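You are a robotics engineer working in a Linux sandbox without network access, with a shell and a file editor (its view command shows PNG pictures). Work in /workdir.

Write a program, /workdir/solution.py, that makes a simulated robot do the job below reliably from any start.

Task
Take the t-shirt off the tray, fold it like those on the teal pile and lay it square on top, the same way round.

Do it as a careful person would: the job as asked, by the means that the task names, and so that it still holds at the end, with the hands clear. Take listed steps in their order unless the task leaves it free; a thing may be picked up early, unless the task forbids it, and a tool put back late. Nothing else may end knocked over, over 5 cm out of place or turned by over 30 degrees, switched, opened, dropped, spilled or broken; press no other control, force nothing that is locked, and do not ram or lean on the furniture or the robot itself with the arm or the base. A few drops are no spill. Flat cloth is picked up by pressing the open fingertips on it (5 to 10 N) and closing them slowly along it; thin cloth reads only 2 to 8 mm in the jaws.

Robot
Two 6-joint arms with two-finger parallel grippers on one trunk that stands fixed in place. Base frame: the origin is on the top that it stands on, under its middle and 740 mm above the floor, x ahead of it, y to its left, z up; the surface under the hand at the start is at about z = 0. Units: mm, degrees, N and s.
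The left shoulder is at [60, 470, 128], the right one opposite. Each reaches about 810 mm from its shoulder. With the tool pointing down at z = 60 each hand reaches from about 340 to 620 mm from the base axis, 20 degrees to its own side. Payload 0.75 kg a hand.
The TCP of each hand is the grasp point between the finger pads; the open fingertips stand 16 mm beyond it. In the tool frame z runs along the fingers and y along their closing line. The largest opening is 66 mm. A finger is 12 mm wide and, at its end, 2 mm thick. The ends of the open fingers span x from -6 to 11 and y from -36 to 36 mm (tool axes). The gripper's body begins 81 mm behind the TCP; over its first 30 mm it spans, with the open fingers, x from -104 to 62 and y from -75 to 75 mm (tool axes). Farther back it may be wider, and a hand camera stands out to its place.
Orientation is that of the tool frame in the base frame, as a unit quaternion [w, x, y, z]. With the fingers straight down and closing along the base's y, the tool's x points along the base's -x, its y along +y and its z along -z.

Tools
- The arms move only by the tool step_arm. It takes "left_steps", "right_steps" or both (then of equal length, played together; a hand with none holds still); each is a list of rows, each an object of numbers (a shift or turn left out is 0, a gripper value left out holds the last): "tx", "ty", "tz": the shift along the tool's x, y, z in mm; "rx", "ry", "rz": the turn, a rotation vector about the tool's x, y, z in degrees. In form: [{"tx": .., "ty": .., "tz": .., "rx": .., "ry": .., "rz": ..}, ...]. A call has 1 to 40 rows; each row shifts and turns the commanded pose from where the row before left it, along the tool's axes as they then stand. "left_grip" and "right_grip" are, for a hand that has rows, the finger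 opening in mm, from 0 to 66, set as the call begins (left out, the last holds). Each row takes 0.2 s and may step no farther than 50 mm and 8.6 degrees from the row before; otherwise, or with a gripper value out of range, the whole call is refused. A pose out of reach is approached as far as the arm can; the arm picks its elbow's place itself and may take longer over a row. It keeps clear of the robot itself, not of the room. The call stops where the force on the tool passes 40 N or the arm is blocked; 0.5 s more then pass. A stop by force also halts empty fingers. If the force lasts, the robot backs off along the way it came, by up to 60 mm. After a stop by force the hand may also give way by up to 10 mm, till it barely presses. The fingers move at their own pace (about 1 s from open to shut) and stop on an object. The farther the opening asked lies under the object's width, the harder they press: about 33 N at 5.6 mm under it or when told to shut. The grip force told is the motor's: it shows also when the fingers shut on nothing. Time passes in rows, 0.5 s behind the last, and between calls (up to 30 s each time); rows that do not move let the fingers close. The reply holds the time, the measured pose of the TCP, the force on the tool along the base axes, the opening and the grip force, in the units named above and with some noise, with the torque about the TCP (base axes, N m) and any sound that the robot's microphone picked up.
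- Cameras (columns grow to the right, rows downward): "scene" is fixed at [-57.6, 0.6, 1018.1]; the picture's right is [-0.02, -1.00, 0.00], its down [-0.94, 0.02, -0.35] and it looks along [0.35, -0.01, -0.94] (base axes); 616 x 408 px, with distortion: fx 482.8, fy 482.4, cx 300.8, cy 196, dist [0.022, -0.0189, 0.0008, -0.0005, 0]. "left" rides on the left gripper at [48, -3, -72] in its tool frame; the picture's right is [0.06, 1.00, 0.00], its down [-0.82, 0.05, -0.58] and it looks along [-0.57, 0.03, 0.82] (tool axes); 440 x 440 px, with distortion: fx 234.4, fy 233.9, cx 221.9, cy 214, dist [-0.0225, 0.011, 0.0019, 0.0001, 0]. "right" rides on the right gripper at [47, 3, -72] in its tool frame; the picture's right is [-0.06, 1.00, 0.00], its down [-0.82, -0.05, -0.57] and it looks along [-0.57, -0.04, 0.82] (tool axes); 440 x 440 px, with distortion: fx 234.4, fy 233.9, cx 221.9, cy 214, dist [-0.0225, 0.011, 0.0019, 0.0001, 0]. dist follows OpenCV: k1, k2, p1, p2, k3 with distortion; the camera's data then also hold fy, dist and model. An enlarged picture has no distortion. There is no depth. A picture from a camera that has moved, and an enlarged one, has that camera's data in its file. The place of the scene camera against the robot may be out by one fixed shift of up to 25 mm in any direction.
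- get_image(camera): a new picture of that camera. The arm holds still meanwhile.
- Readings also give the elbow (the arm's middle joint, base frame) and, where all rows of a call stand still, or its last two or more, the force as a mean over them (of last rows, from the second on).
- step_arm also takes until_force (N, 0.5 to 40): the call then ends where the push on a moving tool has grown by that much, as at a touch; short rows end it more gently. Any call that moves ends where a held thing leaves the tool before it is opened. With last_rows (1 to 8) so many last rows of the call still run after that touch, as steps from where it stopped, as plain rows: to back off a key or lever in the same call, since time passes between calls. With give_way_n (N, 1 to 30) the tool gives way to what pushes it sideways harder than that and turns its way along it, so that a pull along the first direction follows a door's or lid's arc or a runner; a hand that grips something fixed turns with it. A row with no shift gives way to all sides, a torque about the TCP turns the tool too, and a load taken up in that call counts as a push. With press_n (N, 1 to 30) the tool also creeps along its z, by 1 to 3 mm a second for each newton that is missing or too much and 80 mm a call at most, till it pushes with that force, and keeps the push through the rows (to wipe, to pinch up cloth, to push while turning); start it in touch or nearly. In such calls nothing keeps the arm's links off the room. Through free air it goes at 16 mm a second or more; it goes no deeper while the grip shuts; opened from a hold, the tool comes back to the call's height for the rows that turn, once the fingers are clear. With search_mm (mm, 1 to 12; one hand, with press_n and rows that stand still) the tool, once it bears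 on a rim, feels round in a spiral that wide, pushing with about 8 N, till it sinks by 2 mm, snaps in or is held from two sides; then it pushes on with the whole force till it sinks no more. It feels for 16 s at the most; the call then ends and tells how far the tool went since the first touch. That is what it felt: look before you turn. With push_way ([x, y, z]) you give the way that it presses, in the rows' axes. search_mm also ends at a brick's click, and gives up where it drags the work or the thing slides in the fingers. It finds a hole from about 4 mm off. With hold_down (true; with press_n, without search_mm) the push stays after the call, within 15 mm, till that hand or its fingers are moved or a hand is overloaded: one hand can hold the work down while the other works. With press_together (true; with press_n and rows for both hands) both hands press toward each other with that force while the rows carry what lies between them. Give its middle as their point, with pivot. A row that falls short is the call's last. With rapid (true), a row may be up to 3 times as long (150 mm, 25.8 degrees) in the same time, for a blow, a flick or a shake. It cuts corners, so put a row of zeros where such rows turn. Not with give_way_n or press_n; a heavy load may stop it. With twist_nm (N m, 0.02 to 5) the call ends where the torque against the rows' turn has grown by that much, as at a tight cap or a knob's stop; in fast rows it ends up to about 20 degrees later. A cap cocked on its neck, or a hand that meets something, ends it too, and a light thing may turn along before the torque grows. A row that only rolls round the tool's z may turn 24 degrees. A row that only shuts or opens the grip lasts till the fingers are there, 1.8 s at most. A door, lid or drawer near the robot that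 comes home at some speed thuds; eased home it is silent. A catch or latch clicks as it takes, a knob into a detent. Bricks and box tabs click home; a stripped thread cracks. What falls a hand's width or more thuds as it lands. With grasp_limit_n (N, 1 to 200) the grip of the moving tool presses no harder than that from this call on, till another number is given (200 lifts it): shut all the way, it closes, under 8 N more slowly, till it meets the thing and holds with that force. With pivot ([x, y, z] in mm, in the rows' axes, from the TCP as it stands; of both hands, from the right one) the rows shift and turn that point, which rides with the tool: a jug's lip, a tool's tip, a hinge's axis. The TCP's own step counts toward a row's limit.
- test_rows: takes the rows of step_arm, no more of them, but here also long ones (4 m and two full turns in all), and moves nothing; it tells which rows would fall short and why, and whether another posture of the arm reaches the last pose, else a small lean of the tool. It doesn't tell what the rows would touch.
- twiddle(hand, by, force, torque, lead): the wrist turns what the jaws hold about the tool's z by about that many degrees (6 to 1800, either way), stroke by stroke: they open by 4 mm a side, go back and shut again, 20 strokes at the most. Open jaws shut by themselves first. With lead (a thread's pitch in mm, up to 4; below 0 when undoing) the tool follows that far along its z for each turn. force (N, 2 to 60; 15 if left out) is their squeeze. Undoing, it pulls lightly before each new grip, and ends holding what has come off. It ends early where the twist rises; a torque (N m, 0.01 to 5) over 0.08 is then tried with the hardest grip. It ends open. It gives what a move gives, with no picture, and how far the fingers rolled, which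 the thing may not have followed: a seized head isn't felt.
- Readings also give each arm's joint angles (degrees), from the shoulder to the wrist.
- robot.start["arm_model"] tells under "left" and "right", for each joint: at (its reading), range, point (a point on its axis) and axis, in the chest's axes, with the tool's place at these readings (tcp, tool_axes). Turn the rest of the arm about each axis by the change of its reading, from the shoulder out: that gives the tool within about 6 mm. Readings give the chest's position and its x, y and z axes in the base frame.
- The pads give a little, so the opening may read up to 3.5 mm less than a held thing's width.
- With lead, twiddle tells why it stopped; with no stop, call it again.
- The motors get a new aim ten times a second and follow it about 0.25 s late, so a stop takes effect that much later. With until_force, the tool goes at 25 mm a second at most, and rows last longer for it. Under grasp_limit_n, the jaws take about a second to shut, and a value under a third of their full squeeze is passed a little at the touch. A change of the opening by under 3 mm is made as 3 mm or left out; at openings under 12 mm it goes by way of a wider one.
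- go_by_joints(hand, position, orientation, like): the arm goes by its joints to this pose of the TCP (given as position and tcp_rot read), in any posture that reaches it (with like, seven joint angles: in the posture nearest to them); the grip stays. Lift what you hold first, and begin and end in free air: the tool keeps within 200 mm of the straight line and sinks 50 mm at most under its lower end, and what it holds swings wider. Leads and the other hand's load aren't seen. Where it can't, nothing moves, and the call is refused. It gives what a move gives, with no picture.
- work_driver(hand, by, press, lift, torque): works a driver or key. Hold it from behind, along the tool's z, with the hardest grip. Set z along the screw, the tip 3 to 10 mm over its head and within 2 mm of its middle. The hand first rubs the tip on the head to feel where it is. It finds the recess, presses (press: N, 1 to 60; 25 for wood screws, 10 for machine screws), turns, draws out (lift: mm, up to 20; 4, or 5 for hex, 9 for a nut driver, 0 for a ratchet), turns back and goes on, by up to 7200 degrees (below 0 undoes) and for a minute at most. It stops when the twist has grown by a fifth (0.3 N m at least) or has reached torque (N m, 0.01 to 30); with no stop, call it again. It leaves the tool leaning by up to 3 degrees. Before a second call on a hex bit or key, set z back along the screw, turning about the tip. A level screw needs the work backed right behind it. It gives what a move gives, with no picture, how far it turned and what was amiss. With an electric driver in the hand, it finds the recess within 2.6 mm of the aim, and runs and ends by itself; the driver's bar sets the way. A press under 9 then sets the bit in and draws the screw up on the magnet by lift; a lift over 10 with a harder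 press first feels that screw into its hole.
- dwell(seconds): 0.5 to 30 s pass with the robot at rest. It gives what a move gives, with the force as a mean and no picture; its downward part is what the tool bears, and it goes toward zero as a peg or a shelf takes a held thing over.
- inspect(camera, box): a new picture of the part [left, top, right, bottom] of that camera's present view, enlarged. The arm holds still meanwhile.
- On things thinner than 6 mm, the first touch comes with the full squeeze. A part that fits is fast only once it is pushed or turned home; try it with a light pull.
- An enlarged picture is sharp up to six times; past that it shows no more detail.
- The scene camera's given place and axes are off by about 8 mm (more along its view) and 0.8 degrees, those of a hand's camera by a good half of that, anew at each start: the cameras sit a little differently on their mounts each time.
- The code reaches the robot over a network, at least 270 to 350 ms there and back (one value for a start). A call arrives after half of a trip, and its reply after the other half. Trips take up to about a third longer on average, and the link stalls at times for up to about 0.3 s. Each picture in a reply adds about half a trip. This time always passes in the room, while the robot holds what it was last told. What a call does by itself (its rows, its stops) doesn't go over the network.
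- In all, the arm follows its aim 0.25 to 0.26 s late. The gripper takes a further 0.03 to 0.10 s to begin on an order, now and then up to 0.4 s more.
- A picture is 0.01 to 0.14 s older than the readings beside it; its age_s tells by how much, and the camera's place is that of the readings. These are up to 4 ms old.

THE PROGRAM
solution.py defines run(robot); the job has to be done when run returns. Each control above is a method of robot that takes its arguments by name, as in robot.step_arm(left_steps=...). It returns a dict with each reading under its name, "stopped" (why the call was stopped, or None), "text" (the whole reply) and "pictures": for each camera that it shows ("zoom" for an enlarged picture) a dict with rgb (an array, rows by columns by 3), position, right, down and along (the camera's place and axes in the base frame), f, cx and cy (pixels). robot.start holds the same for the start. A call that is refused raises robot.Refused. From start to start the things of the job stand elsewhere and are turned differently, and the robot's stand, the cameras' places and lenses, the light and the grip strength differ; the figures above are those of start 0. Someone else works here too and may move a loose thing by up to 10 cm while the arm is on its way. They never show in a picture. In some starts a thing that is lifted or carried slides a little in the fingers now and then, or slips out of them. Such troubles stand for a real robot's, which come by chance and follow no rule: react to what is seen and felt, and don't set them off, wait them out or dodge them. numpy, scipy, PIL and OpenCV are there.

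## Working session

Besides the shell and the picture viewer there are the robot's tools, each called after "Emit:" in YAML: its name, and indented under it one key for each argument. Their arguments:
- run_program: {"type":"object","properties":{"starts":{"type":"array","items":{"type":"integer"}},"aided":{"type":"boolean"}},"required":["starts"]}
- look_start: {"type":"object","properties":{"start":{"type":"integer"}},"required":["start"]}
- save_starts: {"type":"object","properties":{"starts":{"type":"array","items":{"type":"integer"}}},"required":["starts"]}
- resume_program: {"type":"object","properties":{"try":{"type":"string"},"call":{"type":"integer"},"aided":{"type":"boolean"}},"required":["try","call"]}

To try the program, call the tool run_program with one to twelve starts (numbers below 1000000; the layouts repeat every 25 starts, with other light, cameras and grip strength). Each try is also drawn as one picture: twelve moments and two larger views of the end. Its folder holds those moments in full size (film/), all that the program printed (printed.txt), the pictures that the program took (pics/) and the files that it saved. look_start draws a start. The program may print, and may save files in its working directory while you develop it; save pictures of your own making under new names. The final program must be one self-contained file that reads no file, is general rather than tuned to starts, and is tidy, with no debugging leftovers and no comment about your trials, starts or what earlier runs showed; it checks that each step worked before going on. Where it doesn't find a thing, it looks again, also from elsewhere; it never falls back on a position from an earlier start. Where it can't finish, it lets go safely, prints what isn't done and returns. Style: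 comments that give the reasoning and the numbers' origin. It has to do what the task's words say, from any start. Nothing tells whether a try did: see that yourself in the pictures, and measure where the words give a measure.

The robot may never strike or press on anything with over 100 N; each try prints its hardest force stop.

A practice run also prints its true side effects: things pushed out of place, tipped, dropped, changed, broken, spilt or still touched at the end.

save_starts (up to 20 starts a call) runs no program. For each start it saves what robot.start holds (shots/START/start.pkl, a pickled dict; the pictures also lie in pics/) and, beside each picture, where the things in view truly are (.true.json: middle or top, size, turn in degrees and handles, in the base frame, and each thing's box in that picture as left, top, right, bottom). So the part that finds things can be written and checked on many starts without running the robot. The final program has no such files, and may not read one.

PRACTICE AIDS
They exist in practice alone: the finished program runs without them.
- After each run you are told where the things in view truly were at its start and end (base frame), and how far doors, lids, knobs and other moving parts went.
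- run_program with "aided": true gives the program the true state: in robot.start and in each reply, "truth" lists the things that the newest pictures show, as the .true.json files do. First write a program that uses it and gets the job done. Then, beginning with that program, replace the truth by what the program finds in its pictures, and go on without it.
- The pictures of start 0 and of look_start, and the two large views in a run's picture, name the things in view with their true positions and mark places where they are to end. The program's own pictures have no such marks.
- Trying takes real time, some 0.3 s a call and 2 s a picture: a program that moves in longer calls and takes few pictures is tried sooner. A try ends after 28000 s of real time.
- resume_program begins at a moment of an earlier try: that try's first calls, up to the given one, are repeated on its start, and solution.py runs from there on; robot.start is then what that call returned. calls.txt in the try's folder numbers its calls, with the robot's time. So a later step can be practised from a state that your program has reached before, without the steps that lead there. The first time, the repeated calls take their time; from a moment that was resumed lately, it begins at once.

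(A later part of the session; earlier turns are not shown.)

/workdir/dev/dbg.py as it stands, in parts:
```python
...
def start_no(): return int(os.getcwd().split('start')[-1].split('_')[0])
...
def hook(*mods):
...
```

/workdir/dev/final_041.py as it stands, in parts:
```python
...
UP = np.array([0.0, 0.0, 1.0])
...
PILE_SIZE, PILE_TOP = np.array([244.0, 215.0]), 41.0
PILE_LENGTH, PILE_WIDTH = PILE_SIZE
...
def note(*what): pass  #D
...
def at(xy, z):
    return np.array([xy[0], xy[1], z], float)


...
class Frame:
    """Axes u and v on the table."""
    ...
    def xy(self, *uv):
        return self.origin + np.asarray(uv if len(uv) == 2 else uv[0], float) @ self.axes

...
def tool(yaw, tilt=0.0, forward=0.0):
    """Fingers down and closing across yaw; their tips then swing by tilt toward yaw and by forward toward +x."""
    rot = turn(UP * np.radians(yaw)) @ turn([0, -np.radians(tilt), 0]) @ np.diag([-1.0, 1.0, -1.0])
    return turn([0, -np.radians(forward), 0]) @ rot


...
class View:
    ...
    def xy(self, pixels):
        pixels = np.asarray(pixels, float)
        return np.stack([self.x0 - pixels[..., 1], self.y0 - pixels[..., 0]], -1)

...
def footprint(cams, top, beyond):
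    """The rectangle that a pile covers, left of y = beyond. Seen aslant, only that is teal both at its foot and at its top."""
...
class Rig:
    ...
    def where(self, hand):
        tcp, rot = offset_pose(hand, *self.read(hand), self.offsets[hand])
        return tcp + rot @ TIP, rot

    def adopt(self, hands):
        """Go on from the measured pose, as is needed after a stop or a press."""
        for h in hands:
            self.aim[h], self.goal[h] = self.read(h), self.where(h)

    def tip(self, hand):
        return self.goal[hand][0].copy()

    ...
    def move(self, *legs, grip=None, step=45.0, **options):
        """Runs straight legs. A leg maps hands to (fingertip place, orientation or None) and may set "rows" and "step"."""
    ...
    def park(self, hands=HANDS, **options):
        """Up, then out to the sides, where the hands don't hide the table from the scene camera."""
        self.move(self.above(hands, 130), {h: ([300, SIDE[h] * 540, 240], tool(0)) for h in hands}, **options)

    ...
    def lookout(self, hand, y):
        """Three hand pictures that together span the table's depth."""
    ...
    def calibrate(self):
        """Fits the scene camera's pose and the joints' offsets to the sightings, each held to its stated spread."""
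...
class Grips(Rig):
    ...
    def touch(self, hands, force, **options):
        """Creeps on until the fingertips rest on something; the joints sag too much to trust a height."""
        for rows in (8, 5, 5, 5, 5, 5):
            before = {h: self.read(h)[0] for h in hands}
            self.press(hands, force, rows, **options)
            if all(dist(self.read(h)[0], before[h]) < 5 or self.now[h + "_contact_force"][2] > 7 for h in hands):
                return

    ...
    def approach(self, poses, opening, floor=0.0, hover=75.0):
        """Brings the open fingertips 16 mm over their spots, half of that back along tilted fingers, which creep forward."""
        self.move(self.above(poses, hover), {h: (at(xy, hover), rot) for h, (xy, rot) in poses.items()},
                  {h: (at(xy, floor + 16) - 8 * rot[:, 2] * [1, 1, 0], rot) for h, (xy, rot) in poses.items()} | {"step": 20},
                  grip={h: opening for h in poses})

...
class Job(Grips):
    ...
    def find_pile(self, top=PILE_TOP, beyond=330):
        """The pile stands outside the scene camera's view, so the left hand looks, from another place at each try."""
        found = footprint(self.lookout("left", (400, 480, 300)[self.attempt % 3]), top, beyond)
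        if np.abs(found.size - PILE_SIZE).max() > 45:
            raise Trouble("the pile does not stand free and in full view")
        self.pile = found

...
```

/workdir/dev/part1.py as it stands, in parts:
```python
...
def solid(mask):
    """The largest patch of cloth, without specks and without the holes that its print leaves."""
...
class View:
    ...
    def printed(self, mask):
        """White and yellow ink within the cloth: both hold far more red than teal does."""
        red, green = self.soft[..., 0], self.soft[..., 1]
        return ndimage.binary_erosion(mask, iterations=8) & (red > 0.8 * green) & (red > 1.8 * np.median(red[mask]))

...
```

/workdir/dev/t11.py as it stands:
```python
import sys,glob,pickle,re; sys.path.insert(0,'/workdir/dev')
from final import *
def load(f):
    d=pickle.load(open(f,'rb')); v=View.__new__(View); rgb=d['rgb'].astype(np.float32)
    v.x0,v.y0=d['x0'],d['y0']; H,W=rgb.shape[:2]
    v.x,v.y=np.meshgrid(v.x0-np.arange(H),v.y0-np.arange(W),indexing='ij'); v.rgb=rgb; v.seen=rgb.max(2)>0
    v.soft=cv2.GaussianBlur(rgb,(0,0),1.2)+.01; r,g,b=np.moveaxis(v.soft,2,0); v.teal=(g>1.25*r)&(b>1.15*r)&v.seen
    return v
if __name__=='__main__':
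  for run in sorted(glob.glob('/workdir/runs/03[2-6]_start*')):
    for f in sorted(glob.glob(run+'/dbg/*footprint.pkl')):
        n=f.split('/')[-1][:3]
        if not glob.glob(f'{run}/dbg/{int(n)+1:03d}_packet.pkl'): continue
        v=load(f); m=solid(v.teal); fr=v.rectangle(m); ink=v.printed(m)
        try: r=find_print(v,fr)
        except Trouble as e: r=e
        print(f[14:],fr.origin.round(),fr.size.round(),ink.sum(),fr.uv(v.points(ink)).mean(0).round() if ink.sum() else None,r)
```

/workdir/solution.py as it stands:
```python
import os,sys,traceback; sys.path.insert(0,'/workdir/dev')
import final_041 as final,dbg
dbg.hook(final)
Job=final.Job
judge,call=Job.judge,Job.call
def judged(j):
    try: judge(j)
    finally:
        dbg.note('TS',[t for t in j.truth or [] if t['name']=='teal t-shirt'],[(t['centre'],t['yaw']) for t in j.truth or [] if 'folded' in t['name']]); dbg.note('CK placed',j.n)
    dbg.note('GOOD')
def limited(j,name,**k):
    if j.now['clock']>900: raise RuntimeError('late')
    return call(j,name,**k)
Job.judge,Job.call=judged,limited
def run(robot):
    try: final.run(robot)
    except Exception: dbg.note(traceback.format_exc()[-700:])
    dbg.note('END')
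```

View /workdir/v.png

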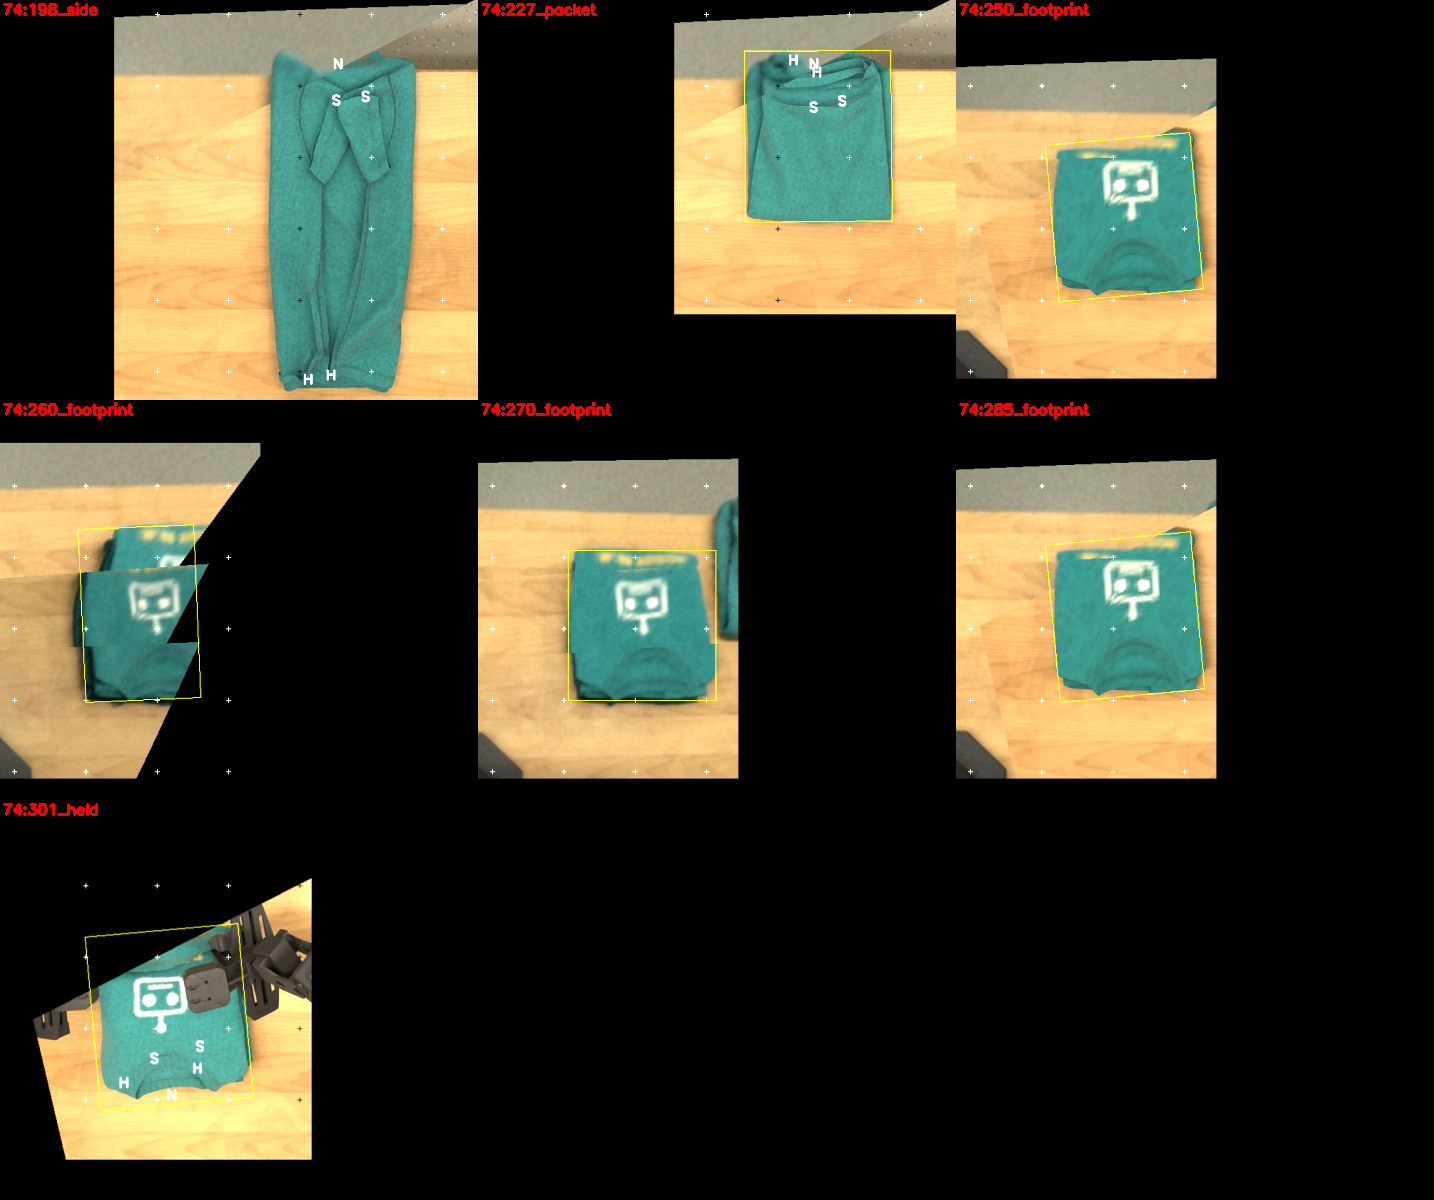

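```bash
cd /workdir; cat runs/039_start148/solution.py; for d in runs/039_*; do echo $d; grep -E 'VAR|TROUBLE|RES|footprint' $d/log.txt | cut -c1-130 | head -14; done | head -120; cd dev; cat > t20.py <<'E'
from t11 import *
for f in ('250_footprint','285_footprint','301_held'):
    v=load(f'/workdir/runs/041_start74/dbg/{f}.pkl'); cloth=solid(v.teal); ink=v.printed(cloth); blue=v.soft[...,2]/v.soft[...,1]
    print(f,np.median(v.soft[cloth],0),ink.sum(),np.median(blue[cloth]),np.percentile(blue[ink],[5,25,50,75,95]),np.median(v.soft[ink],0))
E
python3 t20.py
```

```text
import os,sys,traceback; sys.path.insert(0,'/workdir/dev')
import final_037 as final,dbg
from final_037 import *
dbg.hook(final)
call=Job.call
def logged(j,name,**k):
    r=call(j,name,**k)
    if name=='step_arm' and dbg.start_no()==160: dbg.note('J',r['left_joint angles'],r['right_joint angles'])
    if dbg.start_no()==160 and j.n>41: raise RuntimeError('late')
    return r
Job.call=logged
def run(robot):
    try: go(robot)
    except Exception: dbg.note(traceback.format_exc()[-300:])
def go(robot):
    j=Job(robot); k=dbg.start_no()
    if k==160: return j.do_shirt()
    j.calibrate(); j.attempt=0; j.find_pile()
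    dz0,dz1,tilt=[(4,10,12),(2,2,12),(4,4,25),(14,14,12),(4,4,0),(4,10,12)][k%6]; dbg.note('VAR',dz0,dz1,tilt)
    rot=tool(-90,tilt); start=j.pile.xy(0,PILE_WIDTH/2+45)
    j.approach({'left':(start,rot)},66,hover=170)
    j.touch(['left'],2,push_way=(j.aim['left'][1].T@-UP).tolist()); j.adopt(['left'])
    z=j.tip('left')[2]; j.move({'left':(at(start,z+dz0),rot)})
    try:
        for y in (560,470,410,360,330,300,275):
            j.move({'left':([start[0],y,z+dz0+(dz1-dz0)*(735-y)/460],rot)},step=15)
    finally:
        cam=j.zoom([[320+a,260+b,20] for a in (-150,150) for b in (-150,150)]); cv2.imwrite('dbg/end.jpg',cam['rgb'][:,:,::-1])
        cv2.imwrite('dbg/hand.jpg',robot.get_image(camera='left')['pictures']['left']['rgb'][:,:,::-1])
    j.move({'left':(j.tip('left')+[0,35,6],rot)}); j.touch(['left'],2,push_way=(j.aim['left'][1].T@-UP).tolist())
runs/039_start148
[34 62s 44r] footprint [311.4 591.6] -0.8 [229.4 223.5]
[34 62s 44r] VAR 4 4 0
runs/039_start150
[34 58s 45r] footprint [318.8 586.2] -0.7 [230.3 212.5]
[34 58s 45r] VAR 4 10 12
runs/039_start151
[34 62s 45r] footprint [311.  592.5] 0.0 [226. 223.]
[34 62s 45r] VAR 2 2 12
runs/039_start153
[34 62s 43r] footprint [315.5 590.5] 0.0 [233. 217.]
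[34 62s 43r] VAR 14 14 12
runs/039_start157
[34 62s 46r] footprint [318.3 591.8] -2.5 [229.9 221. ]
[34 62s 46r] VAR 2 2 12
runs/039_start158
[34 60s 44r] footprint [322.6 589.9] -1.3 [230.5 223.7]
[34 60s 44r] VAR 4 4 25
runs/039_start160
[34 59s 44r] footprint [322.6 589.3] 0.7 [235.2 220.7]
[41 76s 119r] TROUBLE unload_tray an arm fell short of its way
runs/039_start161
[34 62s 44r] footprint [315.8 578.1] -0.7 [234.2 210.5]
[34 62s 44r] VAR 4 10 12
runs/039_start162
[34 61s 46r] footprint [314. 582.] 0.0 [232. 212.]
[34 61s 46r] VAR 4 10 12
runs/039_start164
[34 64s 46r] footprint [303.5 583.5] 0.0 [231. 203.]
[34 64s 46r] VAR 4 4 25
runs/039_start165
[34 62s 46r] footprint [317.5 587. ] 0.0 [229. 214.]
[34 62s 46r] VAR 14 14 12
runs/039_start167
[34 61s 45r] footprint [314.5 586. ] 0.0 [227. 212.]
[34 61s 45r] VAR 4 10 12
250_footprint [35.40619  87.646645 80.57239 ] 2960 0.91611767 [0.86516578 0.86979018 0.87250021 0.87551354 0.88111771] [132.6601  142.76918 124.32144]
285_footprint [35.397778 87.738434 80.62236 ] 2955 0.9161938 [0.86483535 0.8698602  0.87258703 0.87599248 0.88117278] [132.66629 142.7616  124.26   ]
301_held [42.31157 83.98789 76.54802] 55 0.91147774 [0.51948637 0.54782388 0.58255649 0.61577022 0.64736886] [91.061   80.7995  46.87351]
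```

```bash
cd /workdir; for d in runs/039_*; do echo $d $(grep VAR $d/log.txt | cut -d' ' -f4-); grep -A14 'VAR' $d/log.txt | grep ' l \[' | tail -n +3 | sed -E 's/.* l \[ *[0-9.]+ +([0-9.]+) +([-0-9.]+) *\] F(\[[^]]*\]) g[^ ]* ?(stops)?.*/\1,z\2 \3\4/' | tr -s ' ' | tr '\n' ';'; echo; done; ls runs | cut -c1-3 | uniq | tr '\n' ' '; grep -h -B3 'passed its limit' runs/036_start15[37]/log.txt runs/037_start167/log.txt | cut -c1-110
```

```text
runs/039_start148 VAR 4 4 0
742.8,z6.7 [0. 0.6 2.9];743.1,z4. [-1.4 -0.9 8.8];742.5,z4.2 [ 0.1 -1.2 2.9];565.1,z4.9 [6.6 6.3 1.9];475.1,z4.7 [4.4 4.2 1.6];414.4,z5.4 [-3.9 4.2 1.2];364.4,z5.4 [-3.6 4.7 1.3];336.9,z5.6 [-4. 10.7 12.2];307.1,z5.5 [-3.8 9.7 9.7];281.5,z5.7 [-5.4 9.1 8.9];308.7,z4.4 [ 5.1 -3.4 -2.3];310.5,z3. [-0.2 -0.6 8. ];
runs/039_start150 VAR 4 10 12
738.9,z6.9 [2. 0.9 3.1];737.1,z4. [ 3. 3.7 -0.1];560.9,z7.7 [ 5.2 5. -1.7];471.8,z7.1 [6.5 3.1 0.1];412.3,z9.1 [ 3.6 1.3 -1.6];363.8,z12.2 [-7.9 6.9 8.7];334.8,z13.2 [-5.7 7.1 7.9];306.6,z14.4 [-10.8 10.8 17.1];282.,z14.9 [-5.5 8.3 7.8];309.8,z13.1 [ 5.5 -3.1 -2.9];310.9,z11.3 [ 3.5 -1.7 2.2];
runs/039_start151 VAR 2 2 12
745.1,z6.1 [ 0.6 -0.1 3.5];744.8,z6. [-0.5 -0.1 1.1];563.5,z4.1 [5. 9.1 2.4];472.8,z4.1 [5.8 4. 0.2];412.3,z3.9 [ 4.9 1.6 -0.2];362.3,z5.7 [-5.3 3.1 2.2];332.8,z5.4 [-4.8 3.5 0.6];303.6,z5.8 [-4.7 4.6 2.1];279.2,z5.8 [-5.1 3.5 1.7];308.9,z5.8 [ 4.6 -2.9 -4. ];310.6,z4.3 [ 2.3 -1.3 1.4];
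runs/039_start153 VAR 14 14 12
743.1,z6.5 [1.7 1.2 3.9];738.3,z6. [ 2. 3.3 -3.3];564.3,z17.1 [5.5 8.3 5.4];475.8,z19.1 [6.5 6.9 2.2];414.5,z19.9 [1.2 6.3 2.1];365.9,z20.9 [-6.6 10.8 17.6];336.3,z21.1 [-6.8 10.3 15.8];315.2,z22.5 [ 3.4 -1.5 0.1]stops;
runs/039_start157 VAR 2 2 12
744.8,z7.5 [1.2 0.7 3.2];744.8,z5.9 [2.2 2.7 1.4];563.1,z2. [6.4 5.5 0.3];474.2,z2.3 [ 7.4 2.9 -0.1];411.4,z2.9 [ 3. 1.4 -0.8];363.4,z5.6 [-6.7 2.7 1.6];333.4,z5.8 [-6.3 3.5 2.5];303.5,z4.4 [-6.6 3.9 1.4];279.9,z4.3 [-5.2 5.1 1. ];309.5,z5.1 [ 7.4 -4. -3.7];310.3,z3.9 [ 4.1 -2.4 2.2];
runs/039_start158 VAR 4 4 25
746.4,z9.4 [0.7 0.8 8.4];745.6,z9.3 [ 8.3 13. 6.1];561.2,z7.7 [5.9 5.7 2. ];471.7,z7.4 [ 6.2 3.2 -0.3];412.5,z7. [6.6 1.8 0. ];361.9,z7.3 [ 2.4 0.4 -0.8];333.3,z8. [-6.1 2.3 2.2];302.8,z7.5 [-5.9 3.4 1.6];278.3,z6.9 [-6.4 4.2 1.5];308.5,z8.4 [ 7.2 -2.1 -3.5];310.3,z7.2 [ 3.5 -1.1 1.3];
runs/039_start160

runs/039_start161 VAR 4 10 12
731.4,z8.1 [0.5 1.1 3.3];730.7,z6.4 [ 1.9 2.6 -0.3];560.4,z5.9 [ 5.4 4.7 -2. ];473.5,z6.9 [ 6.5 1.7 -1.3];414.,z9.9 [ 7.3 1.8 -0.3];364.6,z14.6 [-4.6 5.5 6.3];336.4,z15.4 [-5.9 9.6 14.1];306.1,z15.9 [-3.5 7. 5.2];283.1,z16.3 [-4. 6.5 6.4];310.4,z13.2 [ 4.7 -2.8 -3.8];312.3,z11.6 [ 3.3 -1.9 1. ];
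runs/039_start162 VAR 4 10 12
736.2,z7. [1.5 1.6 3.6];734.1,z4.8 [7.9 7.7 4.6];561.,z4.9 [ 6.2 5.7 -1.4];472.1,z6.9 [ 6.8 3.5 -1.9];412.5,z7.4 [ 5. 0.3 -1.8];363.7,z11.9 [-6.3 4.2 0.3];335.5,z13.7 [-5.5 6.3 7.1];305.3,z14.8 [-4.2 6.5 5.4];281.1,z15.3 [-6. 10.7 12.6];308.8,z12.9 [ 6.8 -3.7 -3.6];310.,z11.5 [ 3.2 -1.9 1.3];
runs/039_start164 VAR 4 4 25
736.7,z3.2 [0.6 2.1 4.2];733.9,z0.6 [4.9 9.9 6.1];561.9,z3.2 [3.1 9.7 7.1];471.6,z5.4 [ 0.3 9. 11.6];411.7,z6.8 [5. 6.6 8.2];361.4,z8.5 [-1.5 10.6 17.4];330.9,z8.9 [-6. 7.7 12.7];301.7,z8.7 [-7.1 11.3 14.1];277.2,z9. [-4.2 8.4 10.4];306.4,z5.9 [ 6.3 -1.3 -3.2];307.,z5.3 [ 2.3 -0.7 3.1];
runs/039_start165 VAR 14 14 12
739.6,z7.1 [0.3 1.1 3.8];734.5,z8.1 [-0.1 -0.2 -3.7];563.7,z17.3 [5.6 6.7 5.3];474.7,z18.7 [4.6 6.9 7.8];414.8,z19.4 [4.4 3.7 3.9];364.1,z20.6 [-5.5 8.8 13.4];334.8,z21.3 [-5.1 10.8 12.4];306.2,z22.3 [-4.7 10.1 13.9];288.9,z23.8 [ 1.7 -1.6 0. ]stops;
runs/039_start167 VAR 4 10 12
740.2,z7. [-0.1 1.2 2. ];736.9,z4.1 [2.5 3.1 0. ];559.8,z6.4 [ 5.8 5.6 -2.2];471.1,z7.9 [ 7.2 3.1 -2.4];410.6,z8.4 [ 3.7 1.1 -2.1];363.5,z12.6 [-7.9 6.9 9. ];335.4,z13.9 [-6.2 7.6 8. ];305.4,z15.3 [-3.6 5.3 4.2];282.,z16.2 [-5.6 10.7 12.9];309.7,z12.9 [ 6. -2.8 -4.1];310.7,z11.4 [ 3.1 -2.9 1.7];
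003 004 005 009 010 011 012 013 014 015 016 017 018 019 020 021 022 023 024 025 026 027 028 029 030 031 032 033 034 035 036 037 039 040 041 [138 342s 1537r]    l [320.3 740.   11.8] F[0.4 0.6 3.5] g65.9/0
[139 345s 1538r]    l [319.9 740.1   4.3] F[0.8 1.3 3.5] g65.9/0
[140 346s 1539r]    l [319.7 739.8   0.8] F[-1.5  0.3  7.1] g65.9/0
[141 354s 1544r]    l [314.1 339.5   2.6] F[ 3.5 -1.9  1. ] g65.9/0 stops so far: 1, the hardest at 40 N stopp
[141 354s 1544r] TROUBLE fetch_pile stopped in row 32 (left hand): the force on the tool passed its limit at 4
--
[143 344s 1529r]    l [316.6 746.   13.7] F[1.9 1.2 4.1] g65.9/0
[144 346s 1530r]    l [316.2 745.7   4.9] F[0.7 0.4 3. ] g65.9/0
[145 348s 1531r]    l [316.1 745.6   1. ] F[1.3 2.  4.6] g65.9/0
[146 355s 1537r]    l [315.6 339.1   2.2] F[ 2.  -1.2 -1.3] g65.9/0 stops so far: 1, the hardest at 40 N stopp
[146 355s 1537r] TROUBLE fetch_pile stopped in row 31 (left hand): the force on the tool passed its limit at 4
--
[233 570s 2627r]    l [312.9 737.3  18.7] F[1.2 1.3 3.4] g66.0/0
[234 573s 2629r]    l [312.9 737.7  11.1] F[1.7 1.6 4.3] g66.0/0
[235 575s 2630r]    l [312.8 737.8   6.8] F[0.5 0.7 3.3] g66.0/0
[236 582s 2640r]    l [318.1 289.5  15.6] F[ 0.8  0.  -0.6] g66.0/0 stops so far: 1, the hardest at 40 N stopp
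[236 582s 2640r] TROUBLE fetch_pile stopped in row 32 (left hand): the force on the tool passed its limit at 4
```

```bash
cd /workdir; cat > solution.py <<'E'
import os,sys,traceback; sys.path.insert(0,'/workdir/dev')
import final_041 as final,dbg
from final_041 import *
dbg.hook(final)
def run(robot):
    try: go(robot)
    except Exception: dbg.note(traceback.format_exc()[-300:])
def push(j,goal,var):
    tilt,press={'A':(12,1),'B':(4,1),'C':(4,0)}[var]
    s=np.sign(goal.origin[1]-j.pile.origin[1])
    steer=np.clip(s*(goal.origin[0]-j.pile.origin[0])/6,-8,8)
    rot=tool(s*90-steer+(7 if s>0 else 0),tilt)
    start,behind=j.pile.xy(0,-s*(PILE_WIDTH/2+45)),goal.xy(0,-s*(PILE_WIDTH/2+2))
    j.approach({'left':(start,rot)},66,hover=170)
    down=(j.aim['left'][1].T@-UP).tolist()
    j.touch(['left'],2,push_way=down); j.adopt(['left'])
    z=j.tip('left')[2]; res='ok'
    try:
        if press: j.move({'left':(at(behind,z),rot)},step=15,press_n=press,push_way=down)
        else: j.move({'left':(at(start,z+2),rot)},{'left':(at(behind,z+2),rot)},step=15)
    except Trouble as e: res='STOP'
    w,F=j.where('left')[0],np.array(j.now['left_contact_force']); j.adopt(['left'])
    j.move({'left':(at(w[:2]-[0,s*30],30),rot)},{'left':(at(w[:2]-[0,s*45],170),rot)}); j.park(['left'])
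    j.attempt=0
    j.pile=footprint(j.lookout('left',400 if s>0 else 300),PILE_TOP,0)
    P=[(np.round(t['centre'][:2]).tolist(),t['yaw']) for t in j.truth if 'folded' in t['name']]
    dbg.note('RES',var,int(s),res,'z0',round(z,1),'end',w,F,'miss',j.pile.origin-goal.origin,P)
def go(robot):
    j=Job(robot); k=dbg.start_no()
    j.calibrate(); j.attempt=0; j.find_pile(); home=j.pile
    for i in range(3):
        var='ABC'[(k+i)%3]
        push(j,Frame([home.origin[0],200],0),var); push(j,home,var)
E
```

```text
(no output)
```

Emit:
run_program:
  starts: [171,66,82,153,157,167,163,164,1,83,87,161]
  aided: true

```text
start 171: the program ran to its end; ended at 292 s after 119 calls; force stops 0; side effects: none; picture: runs/042_start171/film.png
truly, at the start (base frame, mm): teal t-shirt middle [262.0, -160.0, 32.0], its own corners (two of the hem, then the upper outer ends) [[372.0, -182.0, 6.0], [247.0, -101.0, 5.0], [253.0, -119.0, 24.0], [316.0, -230.0, 5.0]], the middle of its top edge [190.0, -157.0, 9.0], 21% lying open; folded teal t-shirt middle [321.0, 583.0, 31.0], turned 91.0 degrees; folded teal t-shirt middle [313.0, 578.0, 10.0], turned 89.0 degrees; laundry tray middle [259.0, -161.0, 11.0], turned 105.0 degrees
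truly, at the end (base frame, mm): teal t-shirt middle [262.0, -160.0, 32.0], its own corners (two of the hem, then the upper outer ends) [[372.0, -182.0, 6.0], [247.0, -101.0, 5.0], [253.0, -119.0, 24.0], [316.0, -230.0, 5.0]], the middle of its top edge [190.0, -157.0, 9.0], 21% lying open; folded teal t-shirt middle [286.0, 579.0, 31.0], turned 95.0 degrees; folded teal t-shirt middle [269.0, 566.0, 10.0], turned 95.0 degrees

start 66: the program ran to its end; ended at 288 s after 118 calls; force stops 0; side effects: none; picture: runs/042_start66/film.png
truly, at the start (base frame, mm): teal t-shirt middle [292.0, -145.0, 32.0], its own corners (two of the hem, then the upper outer ends) [[373.0, -222.0, 6.0], [311.0, -87.0, 5.0], [306.0, -106.0, 24.0], [301.0, -233.0, 5.0]], the middle of its top edge [233.0, -105.0, 9.0], 21% lying open; folded teal t-shirt middle [321.0, 583.0, 31.0], turned 91.0 degrees; folded teal t-shirt middle [313.0, 578.0, 10.0], turned 89.0 degrees
truly, at the end (base frame, mm): teal t-shirt middle [292.0, -145.0, 32.0], its own corners (two of the hem, then the upper outer ends) [[373.0, -222.0, 6.0], [311.0, -87.0, 5.0], [306.0, -106.0, 24.0], [301.0, -233.0, 5.0]], the middle of its top edge [233.0, -105.0, 9.0], 21% lying open; folded teal t-shirt middle [316.0, 581.0, 31.0], turned 91.0 degrees; folded teal t-shirt middle [304.0, 573.0, 10.0], turned 91.0 degrees

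start 82: the program ran to its end; ended at 276 s after 118 calls; force stops 0; side effects: none; picture: runs/042_start82/film.png
truly, at the start (base frame, mm): teal t-shirt middle [265.0, -204.0, 32.0], its own corners (two of the hem, then the upper outer ends) [[339.0, -289.0, 6.0], [290.0, -148.0, 5.0], [284.0, -167.0, 24.0], [266.0, -293.0, 5.0]], the middle of its top edge [211.0, -158.0, 9.0], 21% lying open; folded teal t-shirt middle [321.0, 583.0, 31.0], turned 91.0 degrees; folded teal t-shirt middle [313.0, 578.0, 10.0], turned 89.0 degrees; laundry tray middle [263.0, -203.0, 11.0], turned 67.0 degrees
truly, at the end (base frame, mm): teal t-shirt middle [265.0, -204.0, 32.0], its own corners (two of the hem, then the upper outer ends) [[339.0, -289.0, 6.0], [290.0, -148.0, 5.0], [284.0, -167.0, 24.0], [266.0, -293.0, 5.0]], the middle of its top edge [211.0, -158.0, 9.0], 21% lying open; folded teal t-shirt middle [308.0, 579.0, 31.0], turned 87.0 degrees; folded teal t-shirt middle [301.0, 576.0, 10.0], turned 89.0 degrees; laundry tray middle [263.0, -203.0, 11.0], turned 67.0 degrees

start 153: the program ran to its end; ended at 288 s after 119 calls; force stops 0; side effects: none; picture: runs/042_start153/film.png
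truly, at the start (base frame, mm): teal t-shirt middle [271.0, -178.0, 32.0], its own corners (two of the hem, then the upper outer ends) [[347.0, -262.0, 6.0], [294.0, -122.0, 5.0], [288.0, -141.0, 24.0], [274.0, -267.0, 5.0]], the middle of its top edge [215.0, -134.0, 9.0], 21% lying open; folded teal t-shirt middle [321.0, 583.0, 31.0], turned 91.0 degrees; folded teal t-shirt middle [313.0, 578.0, 10.0], turned 89.0 degrees; laundry tray middle [268.0, -178.0, 11.0], turned 69.0 degrees
truly, at the end (base frame, mm): teal t-shirt middle [271.0, -178.0, 32.0], its own corners (two of the hem, then the upper outer ends) [[347.0, -262.0, 6.0], [294.0, -122.0, 5.0], [288.0, -141.0, 24.0], [274.0, -267.0, 5.0]], the middle of its top edge [215.0, -134.0, 9.0], 21% lying open; folded teal t-shirt middle [310.0, 587.0, 31.0], turned 92.0 degrees; folded teal t-shirt middle [296.0, 578.0, 10.0], turned 92.0 degrees; laundry tray middle [268.0, -178.0, 11.0], turned 69.0 degrees

start 157: the program ran to its end; ended at 289 s after 120 calls; force stops 0; side effects: none; picture: runs/042_start157/film.png
truly, at the start (base frame, mm): teal t-shirt middle [265.0, -204.0, 32.0], its own corners (two of the hem, then the upper outer ends) [[339.0, -289.0, 6.0], [290.0, -148.0, 5.0], [284.0, -167.0, 24.0], [266.0, -293.0, 5.0]], the middle of its top edge [211.0, -158.0, 9.0], 21% lying open; folded teal t-shirt middle [321.0, 583.0, 31.0], turned 91.0 degrees; folded teal t-shirt middle [313.0, 578.0, 10.0], turned 89.0 degrees; laundry tray middle [263.0, -203.0, 11.0], turned 67.0 degrees
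truly, at the end (base frame, mm): teal t-shirt middle [265.0, -204.0, 32.0], its own corners (two of the hem, then the upper outer ends) [[339.0, -289.0, 6.0], [290.0, -148.0, 5.0], [284.0, -167.0, 24.0], [266.0, -293.0, 5.0]], the middle of its top edge [211.0, -158.0, 9.0], 21% lying open; folded teal t-shirt middle [314.0, 588.0, 31.0], turned 88.0 degrees; folded teal t-shirt middle [306.0, 585.0, 10.0], turned 89.0 degrees; laundry tray middle [263.0, -203.0, 11.0], turned 67.0 degrees

start 167: the program ran to its end; ended at 283 s after 118 calls; force stops 0; side effects: none; picture: runs/042_start167/film.png
truly, at the start (base frame, mm): teal t-shirt middle [287.0, -216.0, 32.0], its own corners (two of the hem, then the upper outer ends) [[397.0, -244.0, 6.0], [276.0, -156.0, 5.0], [281.0, -175.0, 24.0], [339.0, -288.0, 5.0]], the middle of its top edge [216.0, -210.0, 9.0], 21% lying open; folded teal t-shirt middle [321.0, 583.0, 31.0], turned 91.0 degrees; folded teal t-shirt middle [313.0, 578.0, 10.0], turned 89.0 degrees; laundry tray middle [285.0, -217.0, 11.0], turned 102.0 degrees
truly, at the end (base frame, mm): teal t-shirt middle [287.0, -216.0, 32.0], its own corners (two of the hem, then the upper outer ends) [[397.0, -244.0, 6.0], [276.0, -156.0, 5.0], [281.0, -175.0, 24.0], [339.0, -288.0, 5.0]], the middle of its top edge [216.0, -210.0, 9.0], 21% lying open; folded teal t-shirt middle [305.0, 587.0, 31.0], turned 94.0 degrees; folded teal t-shirt middle [290.0, 576.0, 10.0], turned 94.0 degrees; laundry tray middle [285.0, -217.0, 11.0], turned 102.0 degrees

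start 163: the program ran to its end; ended at 287 s after 118 calls; force stops 0; side effects: none; picture: runs/042_start163/film.png
truly, at the start (base frame, mm): teal t-shirt middle [297.0, -231.0, 32.0], its own corners (two of the hem, then the upper outer ends) [[406.0, -260.0, 6.0], [286.0, -172.0, 5.0], [291.0, -190.0, 24.0], [348.0, -304.0, 5.0]], the middle of its top edge [226.0, -225.0, 9.0], 21% lying open; folded teal t-shirt middle [321.0, 583.0, 31.0], turned 91.0 degrees; folded teal t-shirt middle [313.0, 578.0, 10.0], turned 89.0 degrees; laundry tray middle [295.0, -232.0, 11.0], turned 102.0 degrees
truly, at the end (base frame, mm): teal t-shirt middle [297.0, -231.0, 32.0], its own corners (two of the hem, then the upper outer ends) [[406.0, -260.0, 6.0], [286.0, -172.0, 5.0], [291.0, -190.0, 24.0], [348.0, -304.0, 5.0]], the middle of its top edge [226.0, -225.0, 9.0], 21% lying open; folded teal t-shirt middle [294.0, 575.0, 31.0], turned 94.0 degrees; folded teal t-shirt middle [280.0, 568.0, 10.0], turned 94.0 degrees; laundry tray middle [295.0, -232.0, 11.0], turned 102.0 degrees

start 164: the program ran to its end; ended at 296 s after 119 calls; force stops 0; side effects: none; picture: runs/042_start164/film.png
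truly, at the start (base frame, mm): teal t-shirt middle [265.0, -196.0, 32.0], its own corners (two of the hem, then the upper outer ends) [[347.0, -274.0, 6.0], [284.0, -138.0, 5.0], [280.0, -157.0, 24.0], [275.0, -284.0, 5.0]], the middle of its top edge [206.0, -156.0, 9.0], 21% lying open; folded teal t-shirt middle [321.0, 583.0, 31.0], turned 91.0 degrees; folded teal t-shirt middle [313.0, 578.0, 10.0], turned 89.0 degrees; laundry tray middle [263.0, -196.0, 11.0], turned 73.0 degrees
truly, at the end (base frame, mm): teal t-shirt middle [265.0, -196.0, 32.0], its own corners (two of the hem, then the upper outer ends) [[347.0, -274.0, 6.0], [284.0, -138.0, 5.0], [280.0, -157.0, 24.0], [275.0, -284.0, 5.0]], the middle of its top edge [206.0, -156.0, 9.0], 21% lying open; folded teal t-shirt middle [321.0, 582.0, 31.0], turned 90.0 degrees; folded teal t-shirt middle [306.0, 575.0, 10.0], turned 90.0 degrees; laundry tray middle [263.0, -196.0, 11.0], turned 73.0 degrees

start 1: the program ran to its end; ended at 280 s after 119 calls; force stops 0; side effects: none; picture: runs/042_start1/film.png
truly, at the start (base frame, mm): teal t-shirt middle [311.0, -200.0, 32.0], its own corners (two of the hem, then the upper outer ends) [[416.0, -242.0, 6.0], [308.0, -139.0, 5.0], [311.0, -158.0, 24.0], [353.0, -278.0, 5.0]], the middle of its top edge [242.0, -184.0, 9.0], 21% lying open; folded teal t-shirt middle [321.0, 583.0, 31.0], turned 91.0 degrees; folded teal t-shirt middle [313.0, 578.0, 10.0], turned 89.0 degrees; laundry tray middle [309.0, -200.0, 11.0], turned 95.0 degrees
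truly, at the end (base frame, mm): teal t-shirt middle [311.0, -200.0, 32.0], its own corners (two of the hem, then the upper outer ends) [[416.0, -242.0, 6.0], [308.0, -139.0, 5.0], [311.0, -158.0, 24.0], [353.0, -278.0, 5.0]], the middle of its top edge [242.0, -184.0, 9.0], 21% lying open; folded teal t-shirt middle [302.0, 585.0, 31.0], turned 91.0 degrees; folded teal t-shirt middle [297.0, 582.0, 10.0], turned 90.0 degrees; laundry tray middle [309.0, -200.0, 11.0], turned 95.0 degrees

start 83: the program ran to its end; ended at 284 s after 120 calls; force stops 0; side effects: none; picture: runs/042_start83/film.png
truly, at the start (base frame, mm): teal t-shirt middle [284.0, -136.0, 32.0], its own corners (two of the hem, then the upper outer ends) [[394.0, -162.0, 6.0], [272.0, -76.0, 5.0], [277.0, -95.0, 24.0], [337.0, -207.0, 5.0]], the middle of its top edge [213.0, -131.0, 9.0], 21% lying open; folded teal t-shirt middle [321.0, 583.0, 31.0], turned 91.0 degrees; folded teal t-shirt middle [313.0, 578.0, 10.0], turned 89.0 degrees; laundry tray middle [282.0, -136.0, 11.0], turned 103.0 degrees
truly, at the end (base frame, mm): teal t-shirt middle [284.0, -136.0, 32.0], its own corners (two of the hem, then the upper outer ends) [[394.0, -162.0, 6.0], [272.0, -76.0, 5.0], [277.0, -95.0, 24.0], [337.0, -207.0, 5.0]], the middle of its top edge [213.0, -131.0, 9.0], 21% lying open; folded teal t-shirt middle [318.0, 587.0, 31.0], turned 90.0 degrees; folded teal t-shirt middle [305.0, 580.0, 10.0], turned 90.0 degrees

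start 87: the program ran to its end; ended at 277 s after 119 calls; force stops 0; side effects: none; picture: runs/042_start87/film.png
truly, at the start (base frame, mm): teal t-shirt middle [299.0, -127.0, 32.0], its own corners (two of the hem, then the upper outer ends) [[411.0, -143.0, 6.0], [282.0, -69.0, 5.0], [289.0, -87.0, 24.0], [358.0, -194.0, 5.0]], the middle of its top edge [228.0, -129.0, 9.0], 21% lying open; folded teal t-shirt middle [321.0, 583.0, 31.0], turned 91.0 degrees; folded teal t-shirt middle [313.0, 578.0, 10.0], turned 89.0 degrees; laundry tray middle [297.0, -128.0, 11.0], turned 108.0 degrees
truly, at the end (base frame, mm): teal t-shirt middle [299.0, -127.0, 32.0], its own corners (two of the hem, then the upper outer ends) [[411.0, -143.0, 6.0], [282.0, -69.0, 5.0], [289.0, -87.0, 24.0], [358.0, -194.0, 5.0]], the middle of its top edge [228.0, -129.0, 9.0], 21% lying open; folded teal t-shirt middle [297.0, 585.0, 31.0], turned 89.0 degrees; folded teal t-shirt middle [295.0, 580.0, 10.0], turned 89.0 degrees

start 161: the program ran to its end; ended at 288 s after 120 calls; force stops 0; side effects: none; picture: runs/042_start161/film.png
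truly, at the start (base frame, mm): teal t-shirt middle [315.0, -205.0, 32.0], its own corners (two of the hem, then the upper outer ends) [[423.0, -237.0, 6.0], [306.0, -145.0, 5.0], [311.0, -164.0, 24.0], [364.0, -279.0, 5.0]], the middle of its top edge [245.0, -196.0, 9.0], 21% lying open; folded teal t-shirt middle [321.0, 583.0, 31.0], turned 91.0 degrees; folded teal t-shirt middle [313.0, 578.0, 10.0], turned 89.0 degrees; laundry tray middle [313.0, -206.0, 11.0], turned 100.0 degrees
truly, at the end (base frame, mm): teal t-shirt middle [315.0, -205.0, 32.0], its own corners (two of the hem, then the upper outer ends) [[423.0, -237.0, 6.0], [306.0, -145.0, 5.0], [311.0, -164.0, 24.0], [364.0, -279.0, 5.0]], the middle of its top edge [245.0, -196.0, 9.0], 21% lying open; folded teal t-shirt middle [309.0, 581.0, 31.0], turned 89.0 degrees; folded teal t-shirt middle [302.0, 575.0, 10.0], turned 89.0 degrees; laundry tray middle [313.0, -206.0, 11.0], turned 100.0 degrees
```

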